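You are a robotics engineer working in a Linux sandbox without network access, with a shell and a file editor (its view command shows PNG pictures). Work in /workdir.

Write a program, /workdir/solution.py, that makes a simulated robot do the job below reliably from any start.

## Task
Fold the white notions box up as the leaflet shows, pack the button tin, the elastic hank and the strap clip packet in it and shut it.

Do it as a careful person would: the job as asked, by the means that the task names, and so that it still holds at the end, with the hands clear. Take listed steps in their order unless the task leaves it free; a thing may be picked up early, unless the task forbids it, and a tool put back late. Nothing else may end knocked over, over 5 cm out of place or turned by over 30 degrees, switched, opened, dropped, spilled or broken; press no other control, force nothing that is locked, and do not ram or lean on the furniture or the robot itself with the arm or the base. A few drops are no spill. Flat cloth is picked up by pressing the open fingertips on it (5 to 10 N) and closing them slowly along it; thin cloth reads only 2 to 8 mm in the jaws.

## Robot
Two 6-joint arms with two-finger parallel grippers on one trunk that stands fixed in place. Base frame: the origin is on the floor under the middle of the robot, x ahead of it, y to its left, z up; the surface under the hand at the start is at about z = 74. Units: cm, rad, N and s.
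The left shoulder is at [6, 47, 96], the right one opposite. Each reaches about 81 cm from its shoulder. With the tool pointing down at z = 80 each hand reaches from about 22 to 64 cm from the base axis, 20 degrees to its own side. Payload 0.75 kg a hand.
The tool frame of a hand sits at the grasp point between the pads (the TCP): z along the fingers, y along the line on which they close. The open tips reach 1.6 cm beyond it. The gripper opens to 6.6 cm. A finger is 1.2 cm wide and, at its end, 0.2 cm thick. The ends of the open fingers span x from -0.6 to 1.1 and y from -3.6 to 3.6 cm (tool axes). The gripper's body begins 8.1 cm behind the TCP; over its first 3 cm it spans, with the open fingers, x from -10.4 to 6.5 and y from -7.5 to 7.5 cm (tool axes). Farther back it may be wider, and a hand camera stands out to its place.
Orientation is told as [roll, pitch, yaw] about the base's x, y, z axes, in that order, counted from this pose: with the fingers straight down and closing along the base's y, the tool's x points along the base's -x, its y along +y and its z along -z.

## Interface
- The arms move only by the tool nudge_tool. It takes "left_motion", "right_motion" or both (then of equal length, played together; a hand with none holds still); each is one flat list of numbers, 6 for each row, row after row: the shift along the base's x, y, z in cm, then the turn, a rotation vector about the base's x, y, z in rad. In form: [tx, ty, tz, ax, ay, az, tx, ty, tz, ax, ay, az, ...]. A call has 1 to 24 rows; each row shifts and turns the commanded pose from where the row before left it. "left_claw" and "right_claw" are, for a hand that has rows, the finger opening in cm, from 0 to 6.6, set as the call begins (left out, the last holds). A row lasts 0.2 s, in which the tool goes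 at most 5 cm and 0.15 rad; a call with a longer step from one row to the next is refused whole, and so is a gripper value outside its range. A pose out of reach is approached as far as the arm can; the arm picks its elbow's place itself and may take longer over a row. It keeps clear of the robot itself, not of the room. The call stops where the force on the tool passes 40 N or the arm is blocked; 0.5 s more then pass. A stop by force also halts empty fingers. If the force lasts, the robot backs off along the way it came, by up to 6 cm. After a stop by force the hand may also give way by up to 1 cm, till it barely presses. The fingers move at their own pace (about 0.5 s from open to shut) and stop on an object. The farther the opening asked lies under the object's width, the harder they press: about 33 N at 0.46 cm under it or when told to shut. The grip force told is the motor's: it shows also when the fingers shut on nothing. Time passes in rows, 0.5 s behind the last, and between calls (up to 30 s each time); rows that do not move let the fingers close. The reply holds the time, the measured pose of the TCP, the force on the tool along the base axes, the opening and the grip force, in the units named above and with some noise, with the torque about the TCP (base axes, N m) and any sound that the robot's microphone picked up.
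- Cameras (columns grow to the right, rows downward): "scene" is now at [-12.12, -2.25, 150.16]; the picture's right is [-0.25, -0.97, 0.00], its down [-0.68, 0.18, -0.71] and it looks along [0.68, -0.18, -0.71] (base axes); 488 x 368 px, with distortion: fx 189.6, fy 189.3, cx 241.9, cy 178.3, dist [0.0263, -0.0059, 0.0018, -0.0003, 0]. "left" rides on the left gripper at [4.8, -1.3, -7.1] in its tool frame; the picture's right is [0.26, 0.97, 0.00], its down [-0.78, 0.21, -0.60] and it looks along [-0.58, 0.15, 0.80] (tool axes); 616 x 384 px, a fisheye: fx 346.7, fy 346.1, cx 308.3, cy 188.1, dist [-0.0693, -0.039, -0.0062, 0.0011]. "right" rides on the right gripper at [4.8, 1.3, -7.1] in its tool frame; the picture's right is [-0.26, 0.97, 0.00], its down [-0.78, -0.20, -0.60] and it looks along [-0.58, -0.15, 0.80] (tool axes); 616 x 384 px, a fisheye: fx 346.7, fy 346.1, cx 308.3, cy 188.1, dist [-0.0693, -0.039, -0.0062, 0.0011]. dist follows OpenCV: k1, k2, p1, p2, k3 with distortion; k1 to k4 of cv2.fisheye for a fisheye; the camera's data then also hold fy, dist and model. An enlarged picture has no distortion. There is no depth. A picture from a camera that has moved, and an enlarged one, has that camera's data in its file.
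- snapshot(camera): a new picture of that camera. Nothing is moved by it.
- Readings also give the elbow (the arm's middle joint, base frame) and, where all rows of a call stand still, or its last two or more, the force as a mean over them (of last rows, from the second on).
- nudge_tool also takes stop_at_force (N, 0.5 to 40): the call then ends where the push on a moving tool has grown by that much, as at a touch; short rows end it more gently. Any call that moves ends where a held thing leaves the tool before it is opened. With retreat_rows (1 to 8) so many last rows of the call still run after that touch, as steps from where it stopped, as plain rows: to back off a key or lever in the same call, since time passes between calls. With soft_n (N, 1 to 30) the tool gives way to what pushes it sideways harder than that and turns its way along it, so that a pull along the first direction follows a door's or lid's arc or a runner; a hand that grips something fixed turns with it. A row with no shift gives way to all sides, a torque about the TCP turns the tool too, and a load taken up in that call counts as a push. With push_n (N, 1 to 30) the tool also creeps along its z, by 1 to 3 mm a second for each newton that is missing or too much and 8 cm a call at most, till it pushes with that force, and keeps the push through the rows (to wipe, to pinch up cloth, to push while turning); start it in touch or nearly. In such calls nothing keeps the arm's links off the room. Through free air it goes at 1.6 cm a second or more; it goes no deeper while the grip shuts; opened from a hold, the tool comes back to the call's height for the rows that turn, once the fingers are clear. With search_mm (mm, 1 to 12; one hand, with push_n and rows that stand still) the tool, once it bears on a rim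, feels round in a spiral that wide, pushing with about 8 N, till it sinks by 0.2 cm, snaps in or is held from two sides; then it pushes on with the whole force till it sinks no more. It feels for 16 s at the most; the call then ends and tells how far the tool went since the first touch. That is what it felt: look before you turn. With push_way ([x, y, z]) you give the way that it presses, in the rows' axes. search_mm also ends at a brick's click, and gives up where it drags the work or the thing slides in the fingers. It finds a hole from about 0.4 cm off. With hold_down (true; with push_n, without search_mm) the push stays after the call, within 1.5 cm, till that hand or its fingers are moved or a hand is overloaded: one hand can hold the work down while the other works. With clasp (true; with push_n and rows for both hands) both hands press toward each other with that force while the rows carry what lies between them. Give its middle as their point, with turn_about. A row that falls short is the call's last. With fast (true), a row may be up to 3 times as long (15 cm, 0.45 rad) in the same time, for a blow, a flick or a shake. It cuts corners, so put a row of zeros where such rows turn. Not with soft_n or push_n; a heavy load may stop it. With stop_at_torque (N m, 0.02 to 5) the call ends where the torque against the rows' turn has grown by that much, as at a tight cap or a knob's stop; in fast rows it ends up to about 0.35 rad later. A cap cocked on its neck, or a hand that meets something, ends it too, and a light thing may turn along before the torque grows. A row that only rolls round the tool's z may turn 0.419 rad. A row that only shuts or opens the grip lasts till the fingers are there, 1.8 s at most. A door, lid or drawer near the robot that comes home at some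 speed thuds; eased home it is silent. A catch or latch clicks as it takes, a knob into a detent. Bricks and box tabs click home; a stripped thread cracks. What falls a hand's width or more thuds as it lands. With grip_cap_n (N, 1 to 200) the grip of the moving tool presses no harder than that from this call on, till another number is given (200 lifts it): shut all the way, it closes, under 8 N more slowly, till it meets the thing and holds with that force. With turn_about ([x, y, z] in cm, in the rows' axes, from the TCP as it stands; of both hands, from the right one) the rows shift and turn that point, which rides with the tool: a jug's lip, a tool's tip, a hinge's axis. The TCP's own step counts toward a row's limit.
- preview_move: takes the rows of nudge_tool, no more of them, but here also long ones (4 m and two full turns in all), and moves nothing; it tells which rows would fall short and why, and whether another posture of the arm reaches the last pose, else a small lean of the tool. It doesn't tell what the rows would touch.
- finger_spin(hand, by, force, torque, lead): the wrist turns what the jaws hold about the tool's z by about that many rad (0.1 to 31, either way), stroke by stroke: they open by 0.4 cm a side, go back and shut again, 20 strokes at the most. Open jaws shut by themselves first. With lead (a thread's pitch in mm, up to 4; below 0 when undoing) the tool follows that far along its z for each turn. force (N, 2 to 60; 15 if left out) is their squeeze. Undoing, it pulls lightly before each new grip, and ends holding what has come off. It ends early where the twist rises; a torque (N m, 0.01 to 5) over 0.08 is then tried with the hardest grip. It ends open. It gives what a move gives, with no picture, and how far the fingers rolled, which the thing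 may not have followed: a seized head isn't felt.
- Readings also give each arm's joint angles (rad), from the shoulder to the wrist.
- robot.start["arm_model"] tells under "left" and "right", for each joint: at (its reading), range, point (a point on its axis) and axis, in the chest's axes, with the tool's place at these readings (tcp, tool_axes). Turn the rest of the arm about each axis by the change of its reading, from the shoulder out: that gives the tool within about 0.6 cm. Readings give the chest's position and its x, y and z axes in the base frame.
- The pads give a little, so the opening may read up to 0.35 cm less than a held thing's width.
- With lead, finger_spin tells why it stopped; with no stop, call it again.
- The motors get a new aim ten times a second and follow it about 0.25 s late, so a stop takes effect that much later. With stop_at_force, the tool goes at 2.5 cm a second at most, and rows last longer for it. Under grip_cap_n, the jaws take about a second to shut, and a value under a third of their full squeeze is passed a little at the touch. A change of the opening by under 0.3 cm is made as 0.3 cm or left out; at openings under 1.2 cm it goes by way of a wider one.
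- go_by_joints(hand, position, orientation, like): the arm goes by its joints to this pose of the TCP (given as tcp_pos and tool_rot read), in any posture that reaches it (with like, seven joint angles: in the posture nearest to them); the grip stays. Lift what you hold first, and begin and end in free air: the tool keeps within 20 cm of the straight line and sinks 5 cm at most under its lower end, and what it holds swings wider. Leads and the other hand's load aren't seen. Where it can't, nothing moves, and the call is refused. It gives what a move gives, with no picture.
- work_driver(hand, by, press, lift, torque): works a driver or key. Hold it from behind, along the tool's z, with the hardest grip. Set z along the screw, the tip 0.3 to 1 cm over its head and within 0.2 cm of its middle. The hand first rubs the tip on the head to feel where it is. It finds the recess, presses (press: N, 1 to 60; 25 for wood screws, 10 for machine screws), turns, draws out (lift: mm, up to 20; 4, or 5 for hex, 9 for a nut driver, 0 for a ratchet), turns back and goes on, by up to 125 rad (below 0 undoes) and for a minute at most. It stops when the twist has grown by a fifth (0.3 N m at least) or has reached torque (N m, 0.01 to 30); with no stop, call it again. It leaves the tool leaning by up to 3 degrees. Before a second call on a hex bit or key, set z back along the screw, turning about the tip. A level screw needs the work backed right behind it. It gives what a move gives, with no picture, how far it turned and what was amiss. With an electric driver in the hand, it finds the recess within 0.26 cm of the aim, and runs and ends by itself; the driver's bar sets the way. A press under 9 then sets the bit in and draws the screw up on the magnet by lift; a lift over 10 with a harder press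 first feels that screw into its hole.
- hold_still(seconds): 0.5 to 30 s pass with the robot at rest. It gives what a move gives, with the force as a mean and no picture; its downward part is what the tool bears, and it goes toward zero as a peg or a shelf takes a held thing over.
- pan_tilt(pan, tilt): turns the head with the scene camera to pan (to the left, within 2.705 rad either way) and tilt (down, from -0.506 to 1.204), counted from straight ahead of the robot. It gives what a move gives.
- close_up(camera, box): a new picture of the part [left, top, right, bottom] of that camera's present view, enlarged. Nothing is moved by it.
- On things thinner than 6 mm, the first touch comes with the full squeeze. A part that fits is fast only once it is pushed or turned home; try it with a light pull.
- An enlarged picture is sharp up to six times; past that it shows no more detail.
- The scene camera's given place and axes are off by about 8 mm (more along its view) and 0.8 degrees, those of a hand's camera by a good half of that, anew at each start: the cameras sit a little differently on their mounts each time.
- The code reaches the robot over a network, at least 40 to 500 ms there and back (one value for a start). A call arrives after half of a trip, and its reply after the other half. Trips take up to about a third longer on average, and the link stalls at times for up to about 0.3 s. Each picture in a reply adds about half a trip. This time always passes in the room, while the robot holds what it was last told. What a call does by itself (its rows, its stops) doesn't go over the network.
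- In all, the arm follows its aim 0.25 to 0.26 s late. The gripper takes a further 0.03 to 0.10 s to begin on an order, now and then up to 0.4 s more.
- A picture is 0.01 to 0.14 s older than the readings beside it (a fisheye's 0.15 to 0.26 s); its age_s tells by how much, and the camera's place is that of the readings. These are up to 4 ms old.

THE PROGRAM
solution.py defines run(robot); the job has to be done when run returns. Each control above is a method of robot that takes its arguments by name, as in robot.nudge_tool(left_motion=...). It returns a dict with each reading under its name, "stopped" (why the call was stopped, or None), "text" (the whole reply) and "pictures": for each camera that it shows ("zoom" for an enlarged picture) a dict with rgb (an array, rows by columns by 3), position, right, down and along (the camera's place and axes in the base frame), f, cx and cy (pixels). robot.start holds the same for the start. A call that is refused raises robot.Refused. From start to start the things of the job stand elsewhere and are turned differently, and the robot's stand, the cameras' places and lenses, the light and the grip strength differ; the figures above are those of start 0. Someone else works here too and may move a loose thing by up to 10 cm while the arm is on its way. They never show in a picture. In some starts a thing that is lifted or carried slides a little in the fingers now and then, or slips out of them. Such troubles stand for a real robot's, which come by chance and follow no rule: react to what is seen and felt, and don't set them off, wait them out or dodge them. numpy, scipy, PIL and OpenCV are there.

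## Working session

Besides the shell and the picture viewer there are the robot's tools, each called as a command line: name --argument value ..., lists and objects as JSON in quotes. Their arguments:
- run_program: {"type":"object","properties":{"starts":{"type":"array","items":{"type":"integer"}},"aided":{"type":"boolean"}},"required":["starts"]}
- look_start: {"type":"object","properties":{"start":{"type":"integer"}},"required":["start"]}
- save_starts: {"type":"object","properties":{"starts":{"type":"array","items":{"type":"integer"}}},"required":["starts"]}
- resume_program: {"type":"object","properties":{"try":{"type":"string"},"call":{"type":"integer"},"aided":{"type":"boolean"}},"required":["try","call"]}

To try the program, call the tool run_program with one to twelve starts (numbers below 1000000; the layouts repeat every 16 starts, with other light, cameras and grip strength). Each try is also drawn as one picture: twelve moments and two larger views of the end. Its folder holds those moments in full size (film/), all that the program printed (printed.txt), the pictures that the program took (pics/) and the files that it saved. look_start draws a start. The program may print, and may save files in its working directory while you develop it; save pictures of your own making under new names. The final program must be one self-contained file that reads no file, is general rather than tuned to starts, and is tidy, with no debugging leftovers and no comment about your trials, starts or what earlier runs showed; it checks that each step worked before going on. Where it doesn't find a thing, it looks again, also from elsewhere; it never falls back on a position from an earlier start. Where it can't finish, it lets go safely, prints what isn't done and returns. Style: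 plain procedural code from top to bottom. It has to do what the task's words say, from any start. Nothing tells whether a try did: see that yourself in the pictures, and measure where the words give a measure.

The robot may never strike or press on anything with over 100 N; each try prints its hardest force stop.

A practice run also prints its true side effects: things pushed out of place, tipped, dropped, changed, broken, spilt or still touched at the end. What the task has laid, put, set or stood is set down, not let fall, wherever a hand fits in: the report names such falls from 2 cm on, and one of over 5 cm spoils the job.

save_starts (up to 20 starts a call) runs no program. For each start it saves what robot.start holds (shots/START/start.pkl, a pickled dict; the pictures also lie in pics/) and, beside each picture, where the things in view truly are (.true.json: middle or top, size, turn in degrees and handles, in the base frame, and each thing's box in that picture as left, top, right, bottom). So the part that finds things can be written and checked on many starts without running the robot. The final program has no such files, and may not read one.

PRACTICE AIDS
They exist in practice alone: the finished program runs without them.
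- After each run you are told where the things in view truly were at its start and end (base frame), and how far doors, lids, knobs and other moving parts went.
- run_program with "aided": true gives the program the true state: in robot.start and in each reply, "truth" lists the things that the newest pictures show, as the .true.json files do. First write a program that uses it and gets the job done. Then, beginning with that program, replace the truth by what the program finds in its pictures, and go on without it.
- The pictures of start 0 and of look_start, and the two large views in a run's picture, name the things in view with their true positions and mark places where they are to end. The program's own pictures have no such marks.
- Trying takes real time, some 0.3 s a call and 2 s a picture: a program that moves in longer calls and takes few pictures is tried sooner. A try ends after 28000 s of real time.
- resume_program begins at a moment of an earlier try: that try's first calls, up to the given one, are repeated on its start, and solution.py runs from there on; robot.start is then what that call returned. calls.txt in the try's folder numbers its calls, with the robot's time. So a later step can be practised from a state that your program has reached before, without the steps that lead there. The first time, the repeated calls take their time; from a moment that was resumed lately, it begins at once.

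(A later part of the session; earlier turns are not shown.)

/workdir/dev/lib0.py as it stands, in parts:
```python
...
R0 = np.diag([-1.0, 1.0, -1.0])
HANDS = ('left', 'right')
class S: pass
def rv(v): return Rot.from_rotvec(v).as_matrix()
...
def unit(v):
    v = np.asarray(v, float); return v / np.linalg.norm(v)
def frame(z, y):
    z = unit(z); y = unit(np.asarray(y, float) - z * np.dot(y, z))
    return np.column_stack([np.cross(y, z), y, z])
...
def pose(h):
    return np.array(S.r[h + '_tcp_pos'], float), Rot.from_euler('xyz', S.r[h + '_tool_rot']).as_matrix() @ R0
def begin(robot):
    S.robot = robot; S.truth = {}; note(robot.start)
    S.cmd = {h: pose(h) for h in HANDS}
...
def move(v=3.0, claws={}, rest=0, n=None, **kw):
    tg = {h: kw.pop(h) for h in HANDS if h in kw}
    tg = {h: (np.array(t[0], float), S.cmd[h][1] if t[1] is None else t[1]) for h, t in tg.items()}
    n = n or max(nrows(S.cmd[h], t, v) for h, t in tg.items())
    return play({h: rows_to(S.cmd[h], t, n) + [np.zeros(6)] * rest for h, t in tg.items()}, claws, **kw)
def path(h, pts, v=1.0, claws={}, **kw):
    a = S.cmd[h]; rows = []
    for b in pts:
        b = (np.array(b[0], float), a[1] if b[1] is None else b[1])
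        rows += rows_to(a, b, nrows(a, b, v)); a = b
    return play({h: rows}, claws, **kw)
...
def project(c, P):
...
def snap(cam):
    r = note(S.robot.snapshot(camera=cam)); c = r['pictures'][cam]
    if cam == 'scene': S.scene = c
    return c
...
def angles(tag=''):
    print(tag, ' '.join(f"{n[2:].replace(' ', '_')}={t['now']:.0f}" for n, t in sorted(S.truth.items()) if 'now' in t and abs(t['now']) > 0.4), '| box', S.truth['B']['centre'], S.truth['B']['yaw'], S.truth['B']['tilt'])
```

```bash
cd /workdir; cat > dev/model.py <<'EOF'
TABLE = 74.0
HALF = 0.15

def mirror(points):
    return [(-x, y) for x, y in points[::-1]]

def both(half):
    return half + mirror(half)

SIDE = [(8.15, -8.35), (12.35, -8.35), (12.35, 8.35), (8.15, 8.35)]
FRONT_EAR = [(8.4, 8.32), (12.2, 8.32), (12.2, 11.78), (11.18, 13.8), (8.4, 13.8)]
BACK_EAR = [(8.4, -13.28), (11.2, -13.28), (12.18, -11.3), (12.18, -8.33), (8.4, -8.33)]
WING = [(7.7, -28.5), (11.15, -27.15), (11.15, -17.32), (10.52, -16.05), (9.83, -14.95), (9.07, -14.11), (8.35, -13.65), (7.7, -13.5)]
PANELS = {
    'floor': (None, (0, 0), (0, 0), both([(8.15, -8.68), (8.15, 8.65)])),
    'far': ('floor', (8.15, 0), (1, 0), SIDE),
    'near': ('floor', (-8.15, 0), (-1, 0), mirror(SIDE)),
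    'far front': ('far', (10.3, 8.32), (0, 1), FRONT_EAR),
    'near front': ('near', (-10.3, 8.32), (0, 1), mirror(FRONT_EAR)),
    'far back': ('far', (10.3, -8.33), (0, -1), BACK_EAR),
    'near back': ('near', (-10.3, -8.33), (0, -1), mirror(BACK_EAR)),
    'front': ('floor', (0, 8.65), (0, 1), both([(8.22, 8.65), (8.22, 12.95)])),
    'top': ('front', (0, 12.95), (0, 1), both([(7.8, 12.95), (7.8, 13.63)])),
    'inner': ('top', (0, 13.63), (0, 1), both([(7.8, 13.63), (7.5, 17.6), (6.16, 17.6), (6.02, 17.9), (2.9, 17.9), (2.72, 17.6)])),
    'back': ('floor', (0, -8.68), (0, -1), both([(8.1, -12.98), (8.1, -8.68)])),
    'lid': ('back', (0, -12.98), (0, -1), both([(7.7, -29.28), (7.7, -12.98)])),
    'far wing': ('lid', (7.7, -21), (1, 0), WING),
    'near wing': ('lid', (-7.7, -21), (-1, 0), mirror(WING)),
    'flap': ('lid', (0, -29.28), (0, -1), both([(6.05, -32.6), (7.16, -29.28)])),
}
SLOT = [(2.65, 8.15), (6.25, 8.15), (6.25, 7.72), (2.65, 7.72)]
NAMES = list(PANELS)

def inside(points, outline):
    """Which of the 2D points lie in the polygon."""
    a = np.asarray(outline, float); b = np.roll(a, -1, axis=0)
    x, y = points[:, :1], points[:, 1:2]
    crosses = (a[:, 1] > y) != (b[:, 1] > y)
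    at = a[:, 0] + (y - a[:, 1]) * (b[:, 0] - a[:, 0]) / (b[:, 1] - a[:, 1] + 1e-12)
    return (crosses & (x < at)).sum(1) % 2 == 1

def cut_edges(step=0.35):
    """Points on the blank's cut edges: panel number, place, and the outward direction."""
    found = []
    loops = [(k, PANELS[n][3]) for k, n in enumerate(NAMES)] + [(0, SLOT), (0, mirror(SLOT))]
    for number, (k, outline) in enumerate(loops):
        for a, b in zip(np.array(outline), np.roll(outline, -1, axis=0)):
            length = np.linalg.norm(b - a)
            out = np.array([b[1] - a[1], a[0] - b[0]]) / length
            n = int(length / step + 0.3)
            for t in (np.arange(n) + 0.5) / max(n, 1):
                p = a + t * (b - a)
                beyond = (p + 0.08 * out)[None]
                if number >= len(NAMES) or not any(inside(beyond, PANELS[m][3])[0] for m in NAMES):
                    found.append([k, *p, *out])
    found = np.array(found)
    flat = np.zeros((len(found), 1))
    return found[:, 0].astype(int), np.hstack([found[:, 1:3], flat]), np.hstack([found[:, 3:5], flat])

EDGE_PANEL, EDGE_AT, EDGE_OUT = cut_edges()

def panel_frames(place, folds):
    """Rotation and offset that carry each flat panel to the base frame."""
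    Rs, ts = [], []
    for name, (parent, pivot, way, _) in PANELS.items():
        if parent is None:
            R, t = rv([0, 0, place[2]]), np.array([place[0], place[1], TABLE + HALF])
        else:
            Rp, tp = Rs[NAMES.index(parent)], ts[NAMES.index(parent)]
            turn = rv(np.array([way[1], -way[0], 0.0]) * np.radians(folds.get(name, 0.0)))
            pivot = np.array([*pivot, 0.0])
            R, t = Rp @ turn, tp + Rp @ (pivot - turn @ pivot)
        Rs.append(R); ts.append(t)
    return np.array(Rs), np.array(ts)

def seen_edges(frames, eye):
    """The edge points on the faces turned to the eye: which are visible, and on which face."""
    Rs, ts = frames
    face = np.sign(np.einsum('ki,ki->k', Rs[:, :, 2], eye - ts))
    local = EDGE_AT + np.outer(face[EDGE_PANEL] * HALF, [0, 0, 1])
    points = np.einsum('nij,nj->ni', Rs[EDGE_PANEL], local) + ts[EDGE_PANEL]
    sight = eye - points
    seen = np.abs(np.einsum('ni,ni->n', Rs[EDGE_PANEL, :, 2], sight)) > 0.15 * np.linalg.norm(sight, axis=1)
    for k, name in enumerate(NAMES):
        a, e = (points - ts[k]) @ Rs[k], (eye - ts[k]) @ Rs[k]
        for level in (-HALF, HALF):
            t = (level - a[:, 2]) / (e[2] - a[:, 2])
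            hit = a + t[:, None] * (e - a)
            seen &= ~((t > 1e-4) & (t < 1) & (EDGE_PANEL != k) & inside(hit, PANELS[name][3]))
    return seen, local
EOF
cat > dev/tips.py <<'EOF'
import sys; sys.path.insert(0,'/workdir/dev')
from lib0 import *
ims=[]
for h in HANDS:
  acc=[]
  for i in range(16):
    s=pickle.load(open(f'shots/{i}/start.pkl','rb')); c=s['pictures'][h]
    S.r=s; p,R=pose(h)
    cc=dict(c); cc['position']=R.T@(c['position']-p)
    for k in ('right','down','along'): cc[k]=R.T@c[k]
    if i<4: print(h,i,cc['position'],cc['along'],c['f'],c['cx'],c['cy'],c['dist'],c['rgb'].shape,s[h+'_grip_width'])
    if i<6:
        im=cv2.resize(np.clip(c['rgb'][:,:,::-1]*1.8,0,255).astype(np.uint8),None,fx=3,fy=3,interpolation=cv2.INTER_CUBIC)
        out=[]
        for sy in (-1,1):
            P=np.array([[x,sy*y,1.6] for x in (-.35,.85) for y in (3.3,3.5)])
            uv=(project(cc,P)+.5)*3-.5
            for u in uv: cv2.circle(im,tuple(u.round().astype(int)),2,(0,0,255),-1)
            u,v=uv.mean(0).astype(int); out.append(im[v-120:v+120,u-120:u+120])
        acc.append(np.vstack(out))
  ims.append(np.hstack(acc))
cv2.imwrite('tmp/m.png',np.vstack(ims))
EOF
python3 dev/tips.py
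```

```text
left 0 [ 4.82 -1.23 -7.12] [-0.58  0.15  0.8 ] 346.7 308.3 188.1 [-0.07 -0.04 -0.01  0.  ] (384, 616, 3) 6.61
left 1 [ 4.73 -1.3  -7.1 ] [-0.58  0.15  0.8 ] 346.7 308.3 188.1 [-0.07 -0.04 -0.01  0.  ] (384, 616, 3) 6.61
left 2 [ 4.85 -1.29 -7.09] [-0.58  0.15  0.8 ] 346.7 308.3 188.1 [-0.07 -0.04 -0.01  0.  ] (384, 616, 3) 6.61
left 3 [ 4.82 -1.32 -7.09] [-0.58  0.15  0.8 ] 346.7 308.3 188.1 [-0.07 -0.04 -0.01  0.  ] (384, 616, 3) 6.6
right 0 [ 4.86  1.24 -7.11] [-0.58 -0.15  0.8 ] 346.7 308.3 188.1 [-0.07 -0.04 -0.01  0.  ] (384, 616, 3) 6.61
right 1 [ 4.78  1.32 -7.06] [-0.58 -0.15  0.8 ] 346.7 308.3 188.1 [-0.07 -0.04 -0.01  0.  ] (384, 616, 3) 6.61
right 2 [ 4.81  1.22 -7.07] [-0.58 -0.15  0.8 ] 346.7 308.3 188.1 [-0.07 -0.04 -0.01  0.  ] (384, 616, 3) 6.61
right 3 [ 4.74  1.27 -7.08] [-0.58 -0.15  0.8 ] 346.7 308.3 188.1 [-0.07 -0.04 -0.01  0.  ] (384, 616, 3) 6.6
```

View /workdir/tmp/m.png

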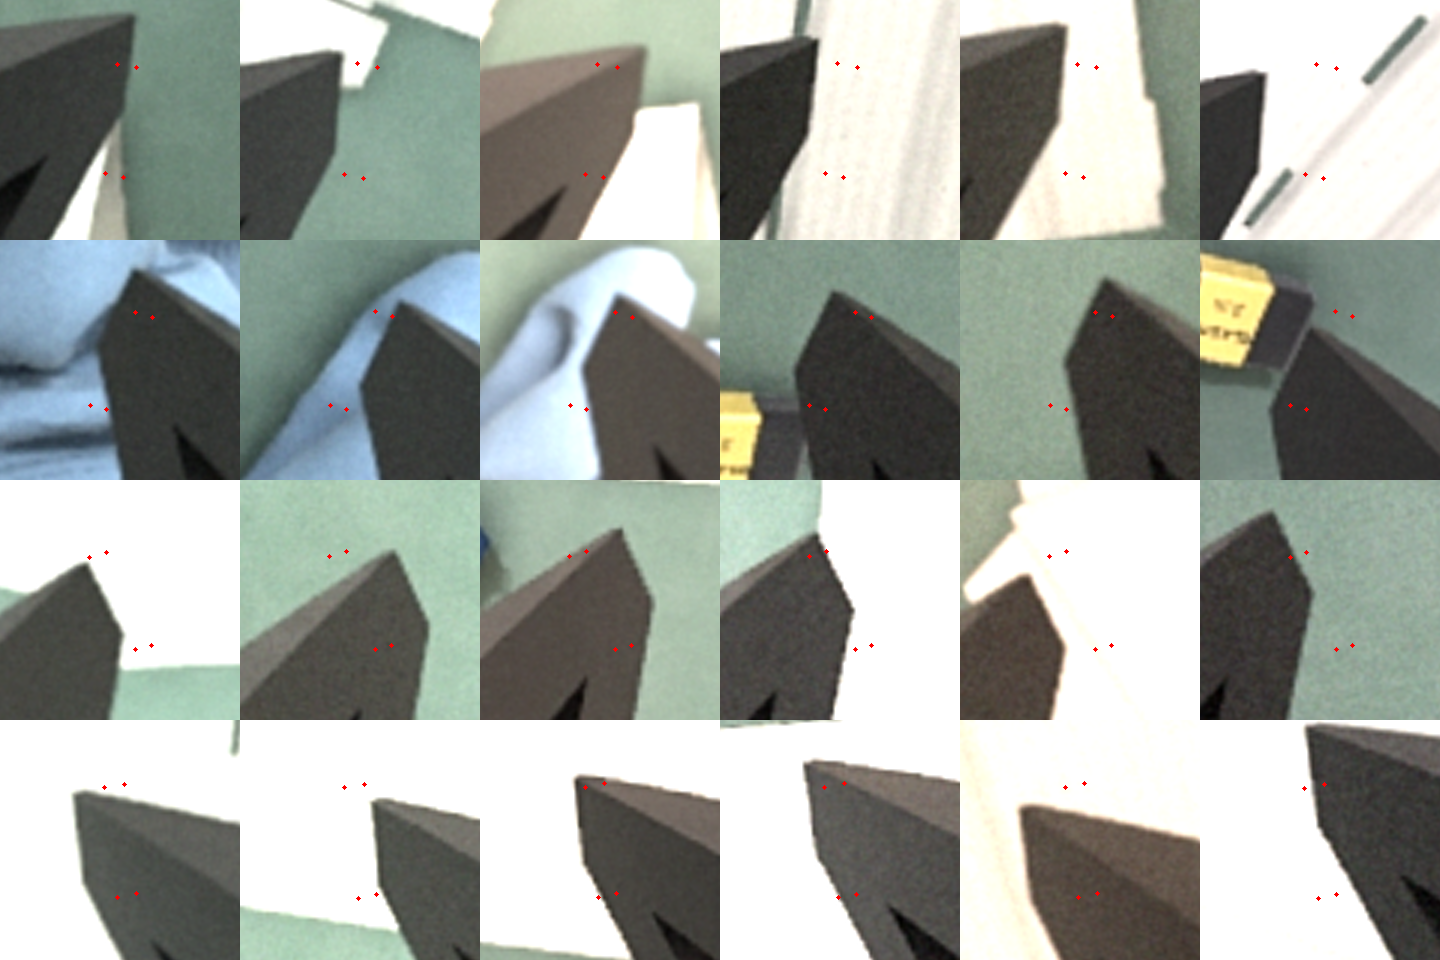

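```bash
cd /workdir; cat > dev/e3.py <<'EOF'
def run(robot):
    begin(robot)
    B=np.array(S.truth['B']['centre']); rng=np.random.default_rng(int(B[0]*10))
    log=[]
    park={'left':([30,42,100],R0),'right':([30,-42,100],R0)}
    move(**park)
    for h,sg in (('left',1),('right',-1)):
        sh=np.array([6,47*sg,96.])
        for i in range(16):
            while True:
                tip=B+[rng.uniform(-12,7),rng.uniform(-6,14) if sg>0 else rng.uniform(-22,3),rng.uniform(5,11)]
                out=unit((tip-sh)*[1,1,0]); side=np.cross([0,0,1],out)
                z=unit(np.array([0,0,-1])+out*rng.uniform(-.1,.65)+side*rng.uniform(-.35,.35))
                a=rng.uniform(-1.7,1.7)
                R=frame(z,rv([0,0,a])@side)
                if np.linalg.norm(tip-21.6*z-sh)<57.5 and (tip-12*z)[0]<B[0]+6: break
            if i==0: tip=B+[0,0,7]; out=unit((tip-sh)*[1,1,0]); z=unit(np.array([0,0,-1])+out*.45); R=frame(z,np.cross([0,0,1],out))
            tg=(tip-1.6*z,R)
            if i%2==0: move(**{h:(tg[0]+[0,0,4],R)},claws={h:6.6})
            move(**{h:tg},rest=2)
            c=snap(h); log.append((h,{k:v for k,v in S.r.items() if k not in('pictures','truth','text')},c,S.cmd[h]))
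            if i==0:
                for w in (3.0,0.0):
                    move(**{h:tg},rest=4,claws={h:w})
                    c=snap(h); log.append((h,{k:v for k,v in S.r.items() if k not in('pictures','truth','text')},c,S.cmd[h]))
                move(**{h:tg},rest=4,claws={h:6.6})
        move(**{h:park[h]})
    angles()
    pickle.dump((robot.start['arm_model'],log),open('log.pkl','wb'))
EOF
cat dev/lib0.py dev/e3.py > solution.py
```

```text
(no output)
```

run_program --starts '[10,8,14]' --aided true

```text
start 10: the program ran to its end; ended at 135 s after 93 calls; force stops 0; side effects: none; picture: runs/008_start10/film.png
truly, at the start (base frame, cm): white notions box middle [40.4, 8.5, 74.1], turned 180.0 degrees; button tin middle [33.7, 36.0, 75.0], turned -88.0 degrees; white notions box inside top [40.4, 8.3, 74.3], turned 180.0 degrees; elastic hank middle [44.0, 38.2, 74.9], turned -96.0 degrees; strap clip packet middle [42.7, -33.1, 75.0], turned -77.0 degrees; white notions box inner wall middle [40.4, 24.2, 74.1], turned to 0.0 degrees (shut 90.0, open 0.0); white notions box wall top middle [40.4, 21.8, 74.1], turned to -0.0 degrees (shut 90.0, open 0.0); white notions box front wall middle [40.4, 19.3, 74.1], turned to -0.0 degrees (shut 90.0, open 0.0); white notions box right front ear middle [30.1, 19.5, 74.1], turned to -0.0 degrees (shut 90.0, open 0.0); white notions box left front ear middle [50.7, 19.5, 74.1], turned to -0.0 degrees (shut 90.0, open 0.0); white notions box right back ear middle [30.1, -2.3, 74.1], turned to 0.0 degrees (shut 90.0, open 0.0); white notions box right side middle [30.1, 8.5, 74.1], turned to 0.0 degrees (shut 90.0, open 0.0); white notions box right lid wing middle [31.0, -12.9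, 74.1], turned to 0.0 degrees (shut 90.0, open 0.0); white notions box back wall middle [40.4, -2.4, 74.1], turned to -0.0 degrees (shut 90.0, open 0.0); white notions box lid middle [40.4, -12.7, 74.1], turned to 0.0 degrees (shut 90.0, open 0.0); white notions box left side middle [50.7, 8.4, 74.1], turned to 0.0 degrees (shut 90.0, open 0.0)
truly, at the end (base frame, cm): white notions box middle [40.4, 8.5, 74.1], turned 180.0 degrees; button tin middle [33.7, 36.0, 75.0], turned -88.0 degrees; white notions box inside top [40.4, 8.3, 74.3], turned 180.0 degrees; elastic hank middle [44.0, 38.2, 74.9], turned -96.0 degrees; strap clip packet middle [42.7, -33.1, 75.0], turned -77.0 degrees; white notions box lid flap middle [40.4, -22.5, 74.1], turned to 0.0 degrees (shut 90.0, open 0.0); white notions box inner wall middle [40.4, 24.2, 74.1], turned to 0.0 degrees (shut 90.0, open 0.0); white notions box wall top middle [40.4, 21.8, 74.1], turned to -0.0 degrees (shut 90.0, open 0.0); white notions box right front ear middle [30.1, 19.5, 74.1], turned to -0.0 degrees (shut 90.0, open 0.0); white notions box front wall middle [40.4, 19.3, 74.1], turned to -0.0 degrees (shut 90.0, open 0.0); white notions box right lid wing middle [31.0, -12.9, 74.1], turned to 0.0 degrees (shut 90.0, open 0.0); white notions box lid middle [40.4, -12.7, 74.1], turned to 0.0 degrees (shut 90.0, open 0.0); white notions box left front ear middle [50.7, 19.5, 74.1], turned to -0.0 degrees (shut 90.0, open 0.0); blue sample shorts middle [64.9, 59.3, 77.1], its own corners (two of the hem, then the upper outer ends) [[60.8, 55.3, 74.1], [73.5, 58.1, 74.2], [69.9, 63.1, 74.1], [56.4, 64.0, 74.1]], the middle of its top edge [65.3, 70.1, 74.4], 23% lying open; white notions box left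 lid wing middle [49.7, -13.0, 74.1], turned to 0.0 degrees (shut 90.0, open 0.0); white notions box right side middle [30.1, 8.5, 74.1], turned to 0.0 degrees (shut 90.0, open 0.0)
truly, parts that move: white notions box inner wall turns from 90 (shut) to 0 (open) degrees: 0 at the start, 0 to 0 on the way, 0 at the end; white notions box wall top turns from 90 (shut) to 0 (open) degrees: -0 at the start, -0 to -0 on the way, -0 at the end; white notions box front wall turns from 90 (shut) to 0 (open) degrees: -0 at the start, -0 to -0 on the way, -0 at the end; white notions box right front ear turns from 90 (shut) to 0 (open) degrees: -0 at the start, -0 to -0 on the way, -0 at the end; white notions box left front ear turns from 90 (shut) to 0 (open) degrees: -0 at the start, -0 to -0 on the way, -0 at the end; white notions box right back ear turns from 90 (shut) to 0 (open) degrees: 0 at the start, 0 to 0 on the way, 0 at the end; white notions box right side turns from 90 (shut) to 0 (open) degrees: 0 at the start, 0 to 0 on the way, 0 at the end; white notions box right lid wing turns from 90 (shut) to 0 (open) degrees: 0 at the start, 0 to 0 on the way, 0 at the end
  | box [40.4, 8.5, 74.1] 180.0 0

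start 8: the program ran to its end; ended at 136 s after 93 calls; force stops 0; side effects: none; picture: runs/008_start8/film.png
truly, at the start (base frame, cm): white notions box middle [42.9, -2.4, 74.1], turned 178.0 degrees; button tin middle [33.9, 27.8, 75.0], turned -95.0 degrees; white notions box inside top [42.9, -2.5, 74.3], turned 178.0 degrees; elastic hank middle [48.0, 32.0, 74.9], turned -64.0 degrees; strap clip packet middle [39.6, -43.8, 75.0], turned -92.0 degrees; white notions box back wall middle [42.4, -13.2, 74.1], turned to -0.0 degrees (shut 90.0, open 0.0); white notions box right back ear middle [32.2, -12.7, 74.1], turned to 0.0 degrees (shut 90.0, open 0.0); white notions box lid middle [42.0, -23.5, 74.1], turned to 0.0 degrees (shut 90.0, open 0.0); white notions box right lid wing middle [32.7, -23.4, 74.1], turned to 0.0 degrees (shut 90.0, open 0.0); white notions box right side middle [32.6, -2.0, 74.1], turned to 0.0 degrees (shut 90.0, open 0.0); white notions box left back ear middle [52.7, -13.5, 74.1], turned to 0.0 degrees (shut 90.0, open 0.0); white notions box right front ear middle [33.0, 9.1, 74.1], turned to -0.0 degrees (shut 90.0, open 0.0); white notions box left lid wing middle [51.4, -24.1, 74.1], turned to 0.0 degrees (shut 90.0, open 0.0); white notions box left side middle [53.2, -2.8, 74.1], turned to 0.0 degrees (shut 90.0, open 0.0); white notions box inner wall middle [43.5, 13.4, 74.1], turned to 0.0 degrees (shut 90.0, open 0.0); white notions box wall top middle [43.4, 10.9, 74.1], turned to -0.0 degrees (shut 90.0, open 0.0)
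truly, at the end (base frame, cm): white notions box middle [49.4, 6.3, 74.2], turned -176.0 degrees; button tin middle [33.9, 27.8, 75.0], turned -95.0 degrees; white notions box inside top [49.4, 6.1, 74.3], turned -176.0 degrees; elastic hank middle [48.0, 32.0, 74.9], turned -64.0 degrees; strap clip packet middle [39.6, -43.8, 75.0], turned -92.0 degrees; white notions box front wall middle [48.7, 17.1, 74.2], turned to 0.2 degrees (shut 90.0, open 0.0); white notions box wall top middle [48.5, 19.6, 74.2], turned to 0.1 degrees (shut 90.0, open 0.0); white notions box left side middle [59.6, 7.0, 74.2], turned to 0.5 degrees (shut 90.0, open 0.0); white notions box left front ear middle [58.9, 18.0, 74.2], turned to 0.6 degrees (shut 90.0, open 0.0); white notions box inner wall middle [48.3, 22.0, 74.2], turned to 0.0 degrees (shut 90.0, open 0.0); white notions box right side middle [39.1, 5.6, 74.2], turned to 0.7 degrees (shut 90.0, open 0.0); white notions box right front ear middle [38.4, 16.7, 74.2], turned to 0.4 degrees (shut 90.0, open 0.0); white notions box back wall middle [50.1, -4.5, 74.2], turned to 0.2 degrees (shut 90.0, open 0.0); white notions box left back ear middle [60.3, -3.8, 74.2], turned to 0.9 degrees (shut 90.0, open 0.0); white notions box right back ear middle [39.8, -5.1, 74.2], turned to 0.7 degrees (shut 90.0, open 0.0); white notions box lid middle [50.7, -14.8, 74.2], turned to -0.2 degrees (shut 90.0, open 0.0)
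truly, parts that move: white notions box back wall turns from 90 (shut) to 0 (open) degrees: -0 at the start, -1.1 to 0.2 on the way, 0.2 at the end; white notions box right back ear turns from 90 (shut) to 0 (open) degrees: 0 at the start, 0 to 0.7 on the way, 0.7 at the end; white notions box lid turns from 90 (shut) to 0 (open) degrees: 0 at the start, -0.3 to 0 on the way, -0.2 at the end; white notions box right lid wing turns from 90 (shut) to 0 (open) degrees: 0 at the start, 0 to 0.2 on the way, 0.2 at the end; white notions box right side turns from 90 (shut) to 0 (open) degrees: 0 at the start, 0 to 0.7 on the way, 0.7 at the end; white notions box left back ear turns from 90 (shut) to 0 (open) degrees: 0 at the start, 0 to 0.9 on the way, 0.9 at the end; white notions box right front ear turns from 90 (shut) to 0 (open) degrees: -0 at the start, -0 to 0.4 on the way, 0.4 at the end; white notions box left lid wing turns from 90 (shut) to 0 (open) degrees: 0 at the start, 0 to 0 on the way, 0 at the end
 left_back_ear=1 left_front_ear=1 left_side=0 lid_flap=1 right_back_ear=1 right_side=1 | box [49.4, 6.3, 74.2] -176.0 0

start 14: the program ran to its end; ended at 134 s after 93 calls; force stops 0; side effects: none; picture: runs/008_start14/film.png
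truly, at the start (base frame, cm): white notions box middle [37.5, 8.5, 74.1], turned 175.0 degrees; button tin middle [29.7, 42.0, 75.0], turned -74.0 degrees; white notions box inside top [37.5, 8.3, 74.3], turned 175.0 degrees; elastic hank middle [41.6, 38.8, 74.9], turned -51.0 degrees; strap clip packet middle [39.6, -33.4, 75.0], turned -87.0 degrees; white notions box back wall middle [36.6, -2.3, 74.1], turned to -0.0 degrees (shut 90.0, open 0.0); white notions box right back ear middle [26.4, -1.4, 74.1], turned to 0.0 degrees (shut 90.0, open 0.0); white notions box left back ear middle [46.9, -3.1, 74.1], turned to 0.0 degrees (shut 90.0, open 0.0); white notions box lid middle [35.7, -12.6, 74.1], turned to 0.0 degrees (shut 90.0, open 0.0); white notions box right side middle [27.2, 9.3, 74.1], turned to 0.0 degrees (shut 90.0, open 0.0); white notions box right lid wing middle [26.4, -12.1, 74.1], turned to 0.0 degrees (shut 90.0, open 0.0); white notions box left side middle [47.8, 7.6, 74.1], turned to 0.0 degrees (shut 90.0, open 0.0); white notions box inner wall middle [38.8, 24.2, 74.1], turned to 0.0 degrees (shut 90.0, open 0.0); white notions box left lid wing middle [45.0, -13.7, 74.1], turned to 0.0 degrees (shut 90.0, open 0.0); white notions box wall top middle [38.6, 21.7, 74.1], turned to -0.0 degrees (shut 90.0, open 0.0); white notions box left front ear middle [48.7, 18.6, 74.1], turned to -0.0 degrees (shut 90.0, open 0.0)
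truly, at the end (base frame, cm): white notions box middle [37.5, 8.5, 74.1], turned 175.0 degrees; button tin middle [29.7, 42.0, 75.0], turned -74.0 degrees; white notions box inside top [37.5, 8.3, 74.3], turned 175.0 degrees; elastic hank middle [41.6, 38.8, 74.9], turned -51.0 degrees; strap clip packet middle [39.6, -33.4, 75.0], turned -87.0 degrees; white notions box inner wall middle [38.8, 24.2, 74.1], turned to 0.0 degrees (shut 90.0, open 0.0); white notions box lid flap middle [34.9, -22.4, 74.1], turned to 0.0 degrees (shut 90.0, open 0.0); white notions box right front ear middle [28.2, 20.3, 74.1], turned to -0.0 degrees (shut 90.0, open 0.0); white notions box wall top middle [38.6, 21.7, 74.1], turned to -0.0 degrees (shut 90.0, open 0.0); white notions box front wall middle [38.4, 19.2, 74.1], turned to -0.0 degrees (shut 90.0, open 0.0); white notions box lid middle [35.7, -12.6, 74.1], turned to 0.0 degrees (shut 90.0, open 0.0); white notions box right lid wing middle [26.4, -12.1, 74.1], turned to 0.0 degrees (shut 90.0, open 0.0); white notions box left front ear middle [48.7, 18.6, 74.1], turned to -0.0 degrees (shut 90.0, open 0.0); white notions box left lid wing middle [45.0, -13.7, 74.1], turned to 0.0 degrees (shut 90.0, open 0.0); white notions box right side middle [27.2, 9.3, 74.1], turned to 0.0 degrees (shut 90.0, open 0.0); blue sample shorts middle [60.0, 59.3, 77.1], its own corners (two of the hem, then the upper outer ends) [[55.8, 55.3, 74.1], [68.5, 58.1, 74.2], [65.0, 63.0, 74.1], [51.4, 64.0, 74.1]], the middle of its top edge [60.3, 70.1, 74.4], 23% lying open
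truly, parts that move: white notions box back wall turns from 90 (shut) to 0 (open) degrees: -0 at the start, -0 to -0 on the way, -0 at the end; white notions box right back ear turns from 90 (shut) to 0 (open) degrees: 0 at the start, 0 to 0 on the way, 0 at the end; white notions box left back ear turns from 90 (shut) to 0 (open) degrees: 0 at the start, 0 to 0 on the way, 0 at the end; white notions box lid turns from 90 (shut) to 0 (open) degrees: 0 at the start, 0 to 0 on the way, 0 at the end; white notions box right side turns from 90 (shut) to 0 (open) degrees: 0 at the start, 0 to 0 on the way, 0 at the end; white notions box right lid wing turns from 90 (shut) to 0 (open) degrees: 0 at the start, 0 to 0 on the way, 0 at the end; white notions box left side turns from 90 (shut) to 0 (open) degrees: 0 at the start, 0 to 0 on the way, 0 at the end; white notions box inner wall turns from 90 (shut) to 0 (open) degrees: 0 at the start, 0 to 0 on the way, 0 at the end
  | box [37.5, 8.5, 74.1] 175.0 0
```

```bash
cd /workdir; ls runs; ls runs/*start14
```

```text
002_start1
003_start12
004_start10
005_start10
006_start10
007_start10
008_start10
008_start14
008_start8
calls.txt
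film
film.png
log.pkl
pics
printed.txt
solution.py
```

```bash
cd /workdir; cat > dev/fitfinger.py <<'EOF'
import sys; sys.path.insert(0,'/workdir/dev')
from lib0 import *
from scipy.optimize import least_squares
from scipy.ndimage import map_coordinates
def nominal(h):
    s=1 if h=='right' else -1
    return np.array([4.8,1.3*s,-7.1])
def camtool(h,r,c):
    S.r=r; p,R=pose(h)
    return R.T@(c['position']-p), R.T@np.column_stack([c['right'],c['down'],c['along']])
data=[]
acc={h:[] for h in HANDS}
for i in range(16):
    s=pickle.load(open(f'shots/{i}/start.pkl','rb'))
    for h in HANDS:
        data.append([(i,h),s['pictures'][h],s[h+'_grip_width']]); acc[h].append(camtool(h,s,s['pictures'][h]))
for i in (10,8,14):
    _,log=pickle.load(open(f'runs/008_start{i}/log.pkl','rb'))
    for k,(h,r,c,_) in enumerate(log):
        acc[h].append(camtool(h,r,c))
        if k%18<5: data.append([(i,h),c,r[h+'_grip_width']])
M={}
for h in HANDS:
    P=np.array([a[0] for a in acc[h]]); Q=Rot.from_matrix([a[1] for a in acc[h]])
    M[h]=(P.mean(0),Q.mean().as_matrix()); print(h,P.mean(0).round(3).tolist(),P.std(0),Q.mean().as_matrix().round(4).T.tolist(),np.degrees((Q*Q.mean().inv()).as_rotvec().std(0)))
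keys=sorted(set(d[0] for d in data))
def pts(g,w):
    x0,x1,y0,kx,ky,kx2,ki=g; out=[]; tang=[]
    for s in (-1,1):
        t=np.linspace(.15,2.5,12)[:,None]
        d=np.array([kx,s*ky,-1]); out.append([x1,s*(w/2+y0+.2),1.6]+t*d); tang.append(np.tile(d*s,(12,1)))
        if w>2.5:
            d=np.array([-kx2,s*ki,-1]); out.append([x0,s*(w/2+y0),1.6]+t*d); tang.append(np.tile(-d*s,(12,1)))
            out.append(np.array([[x0+(x1-x0)*u,s*(w/2+y0),1.6] for u in np.linspace(.15,.85,6)])); tang.append(np.tile([s,0,0],(6,1)))
    return np.vstack(out),np.vstack(tang)
def cam(d,e):
    p,R=M[d[0][1]]; R=R@rv(e[3:]); c=dict(d[1]); c['position']=p+M[d[0][1]][1]@e[:3]; c['right'],c['down'],c['along']=R.T; return c
g=np.array([-.25,.85,0,.33,.42,.33,.08]); E=np.zeros((len(keys),6))
G=[np.log(cv2.GaussianBlur(d[1]['rgb'].astype(np.float32).mean(2),(0,0),.7)+8) for d in data]
for it,L in enumerate((22,12,6,3,3)):
    obs=[]
    for d,im in zip(data,G):
        c=cam(d,E[keys.index(d[0])]); P,T=pts(g,d[2]); uv=project(c,P); t=project(c,P+.01*T)-uv; t/=np.linalg.norm(t,axis=1)[:,None]
        n=np.column_stack([t[:,1],-t[:,0]])
        o=np.arange(-L-1,L+1.1,.5); q=uv[:,None]+o[None,:,None]*n[:,None]
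        pr=map_coordinates(im,[q[...,1],q[...,0]],order=1); gr=pr[:,4:]-pr[:,:-4]; k=gr.argmax(1)
        k=np.clip(k,1,gr.shape[1]-2); I=np.arange(len(k)); a,b,cc=gr[I,k-1],gr[I,k],gr[I,k+1]
        off=o[2:-2][k]+.5*np.clip(.5*(a-cc)/(a-2*b+cc-1e-9),-1,1)
        obs.append((uv+off[:,None]*n,n,(b>.15)*1.))
    def res(x):
        gg=x[:7]; EE=x[7:].reshape(-1,6); r=[]
        for d,(u,n,w) in zip(data,obs):
            r.append(((project(cam(d,EE[keys.index(d[0])]),pts(gg,d[2])[0])-u)*n).sum(1)*w)
        r=np.concatenate(r); sc=max(.5,L/8); r=np.sign(r)*np.sqrt(np.log1p((r/sc)**2))
        return np.r_[r,(EE/[.25,.25,.4,.005,.005,.005]).ravel()*.5]
    o=least_squares(res,np.r_[g,E.ravel()],max_nfev=8,x_scale='jac'); g=o.x[:7]; E=o.x[7:].reshape(-1,6); print(g.round(3).tolist(),np.median(np.abs(o.fun)),E.mean(0),E.std(0).round(4).tolist())
pickle.dump((M,dict(zip(keys,E)),g),open('dev/finger.pkl','wb'))
ims=[]
for k in (0,3,32,33,34,39):
    d=data[k]; im=cv2.resize(d[1]['rgb'][20:260,:,::-1],None,fx=1.3,fy=1.3)
    for u in project(cam(d,E[keys.index(d[0])]),pts(g,d[2])[0]): cv2.circle(im,tuple(((u+.5-[0,20])*1.3-.5).round().astype(int)),1,(0,0,255),-1)
    ims.append(im)
cv2.imwrite('tmp/m.png',np.vstack([np.hstack(ims[r*2:r*2+2]) for r in range(3)]))
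EOF
time python3 dev/fitfinger.py
```

```text
left [4.812, -1.279, -7.108] [0.04 0.04 0.02] [[0.2562, 0.9666, -0.0001], [-0.7759, 0.2056, -0.5964], [-0.5765, 0.1529, 0.8027]] [0.05 0.05 0.05]
right [4.821, 1.273, -7.08] [0.04 0.03 0.02] [[-0.2558, 0.9667, 0.0002], [-0.7758, -0.2052, -0.5967], [-0.5768, -0.1528, 0.8025]] [0.06 0.06 0.05]
[-0.045, 0.92, 0.008, 0.207, 0.416, 0.377, 0.109] 0.17552390172412685 [ 0.02  0.04 -0.14  0.    0.   -0.  ] [0.2141, 0.1751, 0.6036, 0.0042, 0.004, 0.0108]
[-0.021, 0.932, -0.01, 0.232, 0.344, 0.337, 0.086] 0.1320190547862674 [ 0.03  0.03 -0.06 -0.    0.    0.  ] [0.2388, 0.2203, 0.6091, 0.0031, 0.003, 0.0068]
[-0.029, 0.935, -0.004, 0.231, 0.343, 0.34, 0.088] 0.19402170908417965 [ 0.03  0.03 -0.06 -0.    0.    0.  ] [0.2471, 0.2212, 0.6044, 0.0044, 0.0028, 0.0066]
[-0.032, 0.936, -0.0, 0.229, 0.348, 0.344, 0.09] 0.25296593067324413 [ 0.03  0.03 -0.07 -0.    0.    0.  ] [0.2517, 0.2196, 0.597, 0.005, 0.0037, 0.0067]
[-0.033, 0.935, 0.0, 0.229, 0.349, 0.344, 0.09] 0.24934996777080093 [ 0.03  0.03 -0.07 -0.    0.    0.  ] [0.2507, 0.2192, 0.6007, 0.005, 0.0035, 0.0067]
real	0m57.415s
user	1m4.500s
sys	0m0.453s
```

View /workdir/tmp/m.png

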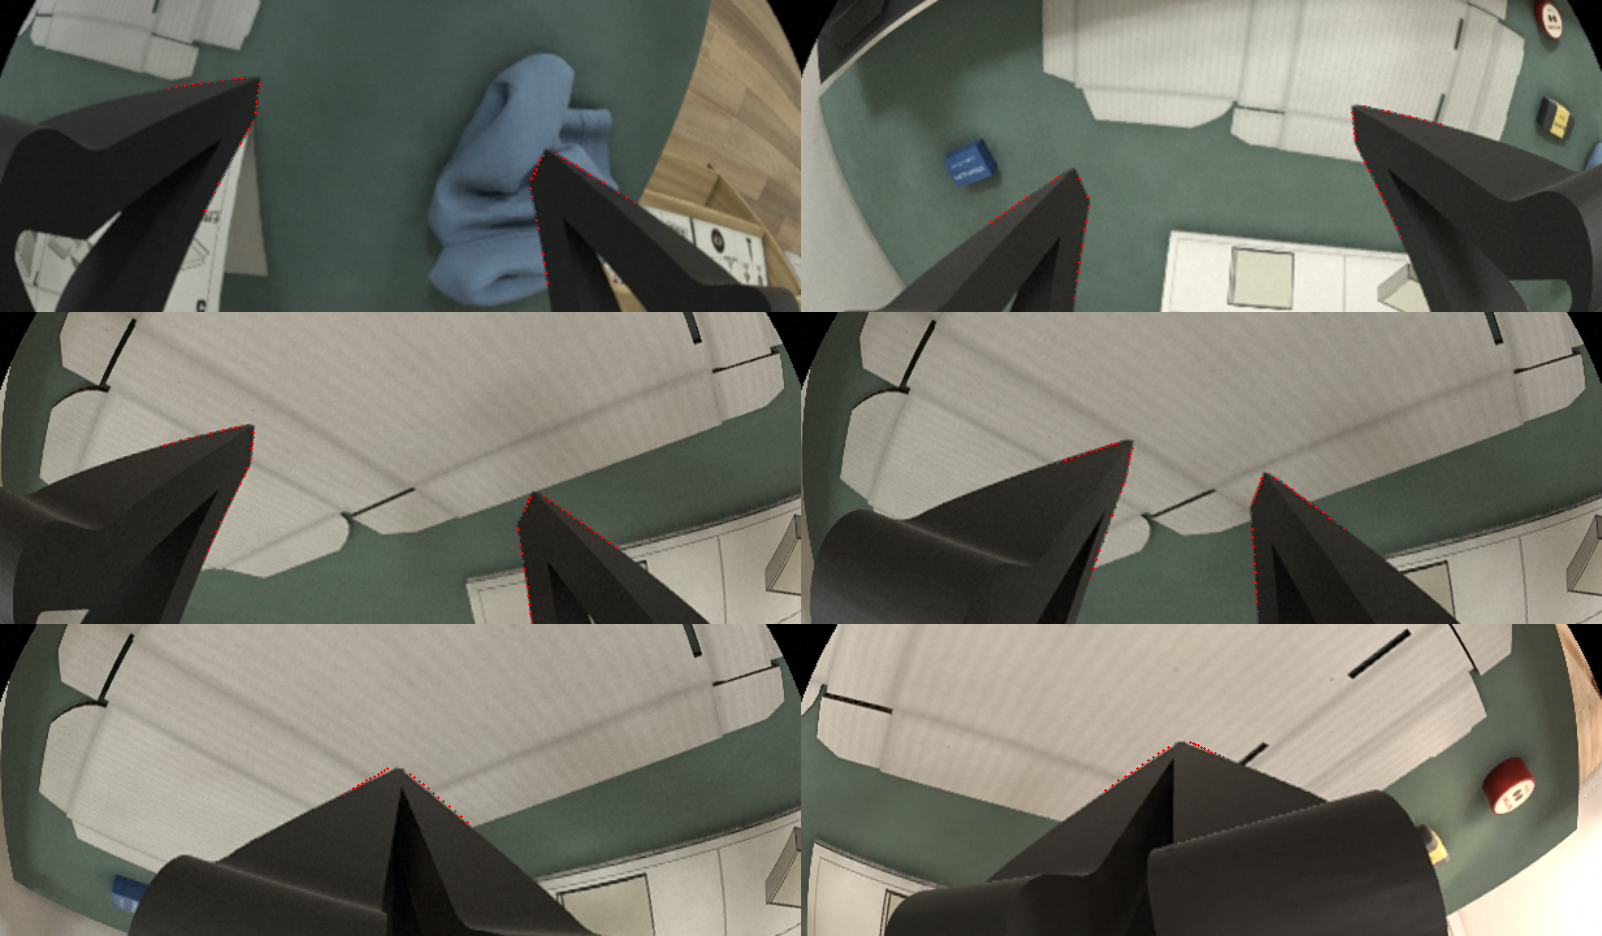

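```bash
cd /workdir; cat > dev/vision.py <<'EOF'
from scipy.spatial import ConvexHull
from scipy.ndimage import map_coordinates
TIP_Z, TIP_X = 1.6, 0.45
FINGER = [(x, y, z) for z, xs, ys in ((1.6, (-0.05, 0.95), (0.0, 0.2)), (-3.7, (-1.9, 2.3), (0.45, 2.1)), (-5.4, (-2.6, 3.4), (0.6, 2.8)), (-8.0, (-2.0, 2.8), (0.6, 2.8))) for x in xs for y in ys]

def block(xs, ys, zs):
    return [(x, y, z) for x in xs for y in ys for z in zs]

def hand_solids(width, whole):
    """Convex pieces of a hand in its tool frame."""
    solids = [[(x, s * (y + width / 2), z) for x, y, z in FINGER] for s in (-1, 1)]
    if whole:
        solids += [block((-2.2, 2.9), (-7.7, 7.7), (-11, -8)), block((-3, 3.5), (-3, 3), (-22, -8)),
                   block((-10.5, 0), (-2.8, 2.8), (-15.5, -9.5)), block((2, 6.3), (-2.6, 2.6), (-9.5, -5.8))]
    return [np.array(s, float) for s in solids]

def hidden_by(solid, eye, points, margin):
    """Which sight lines pass through the convex solid."""
    planes = ConvexHull(solid).equations
    start = planes[:, :3] @ eye + planes[:, 3] - margin
    rate = (points - eye) @ planes[:, :3].T
    t = -start / np.where(np.abs(rate) < 1e-9, 1e-9, rate)
    enter = np.where(rate < 0, t, 0).max(1)
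    leave = np.where(rate >= 0, t, 1).min(1)
    return np.maximum(enter, 0) < np.minimum(leave, 1)

def shade(picture, blur=0.7):
    return np.log(cv2.GaussianBlur(picture['rgb'].astype(np.float32).mean(2), (0, 0), blur) + 8)

def find_edges(image, at, normal, reach):
    """Along each normal, the offset and strength of the best step from light to dark."""
    offsets = np.arange(-reach - 2, reach + 2.1, 0.5)
    q = at[:, None] + offsets[None, :, None] * normal[:, None]
    line = map_coordinates(image, [q[..., 1], q[..., 0]], order=1, mode='nearest')
    drop = line[:, :-4] - line[:, 4:]
    offsets = offsets[2:-2]
    peak = (drop[:, 1:-1] >= drop[:, :-2]) & (drop[:, 1:-1] >= drop[:, 2:])
    light = line[:, 1:-5]
    score = peak * np.minimum(drop[:, 1:-1], 0.35) * np.exp(-0.5 * (offsets[1:-1] / reach) ** 2)
    k = score.argmax(1) + 1
    i = np.arange(len(k))
    a, b, c = drop[i, k - 1], drop[i, k], drop[i, k + 1]
    return offsets[k] + 0.5 * np.clip(0.5 * (a - c) / (a - 2 * b + c - 1e-9), -1, 1), b * peak[i, k - 1], line[i, k - 1]

def placed(picture, position, axes):
    return dict(picture, position=position, right=axes[:, 0], down=axes[:, 1], along=axes[:, 2])

def in_view(cam, points, uv, border=4):
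    rows, cols = cam['rgb'].shape[:2]
    d = points - cam['position']
    ok = (uv[:, 0] > border) & (uv[:, 0] < cols - 1 - border) & (uv[:, 1] > border) & (uv[:, 1] < rows - 1 - border)
    return ok & (d @ cam['along'] > 0.52 * np.linalg.norm(d, axis=1))
EOF
cat > dev/armerr.py <<'EOF'
import sys; sys.path.insert(0,'/workdir/dev')
exec(open('dev/lib0.py').read()); exec(open('dev/model.py').read()); exec(open('dev/vision.py').read())
M,E,g=pickle.load(open('dev/finger.pkl','rb')); BP=np.load('dev/boxposes.npy')
def pnp(c,p,R,mount,w,place,draw=False):
    fr=panel_frames(place,{})
    x=np.zeros(6)
    def cam(x):
        Rt=rv(x[3:])@R; return placed(c,p+x[:3]+Rt@mount[0],Rt@mount[1]),Rt
    for L in (40,30,20,12,8,5,3,3,2):
        im=shade(c,.7 if L<10 else 1.0)
        cc,Rt=cam(x); seen,loc=seen_edges(fr,cc['position'])
        P=np.einsum('nij,nj->ni',fr[0][EDGE_PANEL],loc)+fr[1][EDGE_PANEL]; O=np.einsum('nij,nj->ni',fr[0][EDGE_PANEL],EDGE_OUT)
        uv=project(cc,P); seen&=in_view(cc,P,uv)
        for s in hand_solids(w,False): seen&=~hidden_by(s@Rt.T+p+x[:3],cc['position'],P,.1+L*.01)
        P,O,uv=P[seen],O[seen],uv[seen]
        t=project(cc,P+.01*np.cross(O,[0,0,1]))-uv; t/=np.linalg.norm(t,axis=1)[:,None]; n=np.column_stack([t[:,1],-t[:,0]])
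        n*=np.sign(((project(cc,P+.01*O)-uv)*n).sum(1))[:,None]
        off,st,li=find_edges(im,uv,n,L); ok=(st>.12)&(li>np.percentile(im,90)-.7); tg=uv+off[:,None]*n
        for it in range(4):
            f=lambda x:((project(cam(x)[0],P)-tg)*n).sum(1)
            r=f(x); J=np.column_stack([(f(x+1e-5*e)-r)/1e-5 for e in np.eye(6)])
            sc=max(.5,L/4); W=ok/(1+(r/sc)**2)/sc**2/4; Pr=np.diag(1/np.array([1,1,1,.06,.06,.06])**2)
            H=J.T@(W[:,None]*J)+Pr; x=x-np.linalg.solve(H,J.T@(W*r)+Pr@x)
    im=None
    if draw:
        im=c['rgb'][:,:,::-1].copy()
        for u,o in zip(project(cam(x)[0],P),ok): cv2.circle(im,tuple(u.round().astype(int)),1,(0,0,255) if o else (255,0,0),-1)
    return x,np.sqrt(np.diag(np.linalg.inv(H))),(ok&(np.abs(r)<1)).mean(),len(P),im,np.median(np.abs(r[ok]))
out={};ims=[]
for i in (10,14):
    am,log=pickle.load(open(f'runs/008_start{i}/log.pkl','rb'))
    for k,(h,r,c,cmd) in enumerate(log):
        S.r=r; p,R=pose(h); e=E[(i,h)]; mount=(M[h][0]+M[h][1]@e[:3],M[h][1]@rv(e[3:]))
        x,sd,q,n,im,med=pnp(c,p,R,mount,r[h+'_grip_width'],BP[i],True)
        if i==10: print(i,h,k,x[:3],np.degrees(x[3:]),sd[:3].max().round(2),round(q,2),n,round(med,2),'tool',np.degrees(R.T@x[3:]).round(1))
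        out.setdefault((i,h),[]).append((r,x,sd,q,cmd,am[h]))
        if i==10 and k%4==0: ims.append(im)
pickle.dump(out,open('dev/armerr.pkl','wb'))
cv2.imwrite('tmp/m.png',np.vstack([np.hstack(ims[r*3:r*3+3]) for r in range(3)]))
EOF
time python3 dev/armerr.py
```

```text
10 left 0 [-0.72 -1.63  0.08] [ 1.6  -5.62 -6.49] 0.04 0.99 288 0.17 tool [-2.1 -2.5  8.1]
10 left 1 [-0.72 -1.62  0.05] [ 1.53 -5.61 -6.49] 0.03 0.99 258 0.17 tool [-2.1 -2.5  8.1]
10 left 2 [-0.74 -1.65  0.04] [ 1.62 -5.55 -6.57] 0.03 1.0 207 0.14 tool [-2.  -2.5  8.1]
10 left 3 [ 0.14 -0.53 -0.63] [ 1.73 -5.75 -6.13] 0.04 0.97 230 0.19 tool [-0.8 -5.8  6.3]
10 left 4 [-0.41 -1.21 -0.2 ] [ 2.61 -5.28 -5.81] 0.02 1.0 314 0.11 tool [-3.6  2.6  7. ]
10 left 5 [-0.79 -1.4  -0.06] [ 1.4  -5.22 -6.69] 0.07 1.0 256 0.1 tool [-2.3 -0.3  8.3]
10 left 6 [ 0.34 -0.45 -0.46] [ 3.43 -5.09 -5.81] 0.07 1.0 127 0.11 tool [ 1.3 -6.2  5.5]
10 left 7 [-0.64 -0.24 -1.13] [ 4.09 -5.21 -4.75] 0.04 1.0 249 0.13 tool [6.2 0.7 5.2]
10 left 8 [-0.76 -0.24 -1.1 ] [ 4.03 -4.99 -5.19] 0.05 1.0 238 0.14 tool [6.  0.4 5.6]
10 left 9 [ 0.17 -1.5   0.26] [ 1.5  -5.81 -5.74] 0.05 0.98 255 0.15 tool [ 5.3 -4.4  4.7]
10 left 10 [-0.02 -0.81 -0.16] [ 2.53 -6.27 -2.86] 0.03 0.98 243 0.13 tool [ 7.1 -0.6  1.5]
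10 left 11 [ 0.27 -0.73 -0.41] [ 1.21 -5.93 -4.97] 0.09 0.99 174 0.14 tool [ 7.1 -1.5  2.9]
10 left 12 [-0.32 -2.53  0.47] [ 1.97 -3.31 -7.82] 0.05 0.99 142 0.15 tool [ 5.3 -1.5  6.7]
10 left 13 [-0.22 -1.83  0.13] [ 1.25 -3.47 -8.02] 0.02 0.95 184 0.16 tool [4.3 1.8 7.5]
10 left 14 [ 0.11 -1.51  0.42] [ 2.61 -5.01 -6.14] 0.06 0.99 164 0.23 tool [ 6.5 -0.2  5.3]
10 left 15 [ 0.02 -0.58 -0.5 ] [ 3.58 -5.97 -4.55] 0.03 0.99 243 0.21 tool [7.4 1.  3.6]
10 left 16 [-0.98 -1.71  0.1 ] [ 1.11 -4.46 -7.38] 0.06 0.92 196 0.25 tool [2.9 0.9 8.2]
10 left 17 [-0.15 -0.98 -0.21] [ 2.07 -4.99 -6.8 ] 0.03 0.95 324 0.19 tool [-3.5 -1.   7.9]
10 right 18 [0.15 0.07 0.22] [ 2.08  2.1  -3.99] 0.04 0.98 261 0.22 tool [-1.  -0.7  4.8]
10 right 19 [0.18 0.03 0.21] [ 2.19  2.12 -3.94] 0.04 0.95 224 0.21 tool [-1.1 -0.8  4.8]
10 right 20 [0.18 0.06 0.23] [ 2.06  2.15 -4.03] 0.05 0.96 160 0.16 tool [-1.  -0.7  4.8]
10 right 21 [0.19 0.28 0.18] [ 1.04  1.58 -4.56] 0.05 0.98 225 0.15 tool [-1.1 -1.   4.7]
10 right 22 [ 0.31 -0.01  0.28] [ 2.04  1.93 -4.62] 0.04 0.89 329 0.23 tool [ 0.3 -0.7  5.4]
10 right 23 [0.22 0.16 0.27] [ 1.68  2.26 -4.28] 0.05 0.94 202 0.18 tool [-0.4 -1.2  5. ]
10 right 24 [0.22 0.06 0.13] [ 1.31  1.6  -4.72] 0.05 0.98 165 0.12 tool [-1.1  0.9  5. ]
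10 right 25 [0.06 0.18 0.12] [ 1.45  1.53 -4.15] 0.06 0.99 236 0.17 tool [-1.3 -1.   4.3]
10 right 26 [-0.04  0.29  0.05] [ 1.84  0.99 -4.09] 0.05 0.99 290 0.2 tool [-0.6 -1.5  4.3]
10 right 27 [ 0.18 -0.02  0.13] [ 2.33  2.18 -3.7 ] 0.05 0.98 221 0.14 tool [-1.2  0.3  4.7]
10 right 28 [ 0.06 -0.01  0.06] [ 2.71  1.95 -3.81] 0.06 1.0 239 0.14 tool [-0.8  0.7  4.9]
10 right 29 [0.13 0.36 0.12] [ 0.63  0.8  -4.51] 0.03 0.98 290 0.17 tool [-1.3 -1.1  4.3]
10 right 30 [0.04 0.04 0.12] [ 2.54  1.61 -4.33] 0.03 0.97 329 0.2 tool [ 0.8 -0.4  5.2]
10 right 31 [0.24 0.02 0.23] [ 1.64  1.4  -4.86] 0.04 0.94 344 0.17 tool [ 0.4 -0.9  5.2]
10 right 32 [-0.12  0.08 -0.06] [ 2.65  1.55 -3.97] 0.02 1.0 246 0.16 tool [-0.2 -1.3  4.8]
10 right 33 [ 0.27 -0.22  0.09] [ 2.69  2.29 -3.67] 0.17 0.99 111 0.16 tool [-1.   1.   4.9]
10 right 34 [0.34 0.02 0.27] [ 1.64  2.32 -4.33] 0.06 0.98 254 0.19 tool [-0.7 -0.8  5.1]
10 right 35 [0.19 0.33 0.18] [ 0.44  1.19 -4.44] 0.04 0.99 187 0.17 tool [-1.6 -0.4  4.3]
real	0m10.052s
user	0m9.723s
sys	0m0.267s
```

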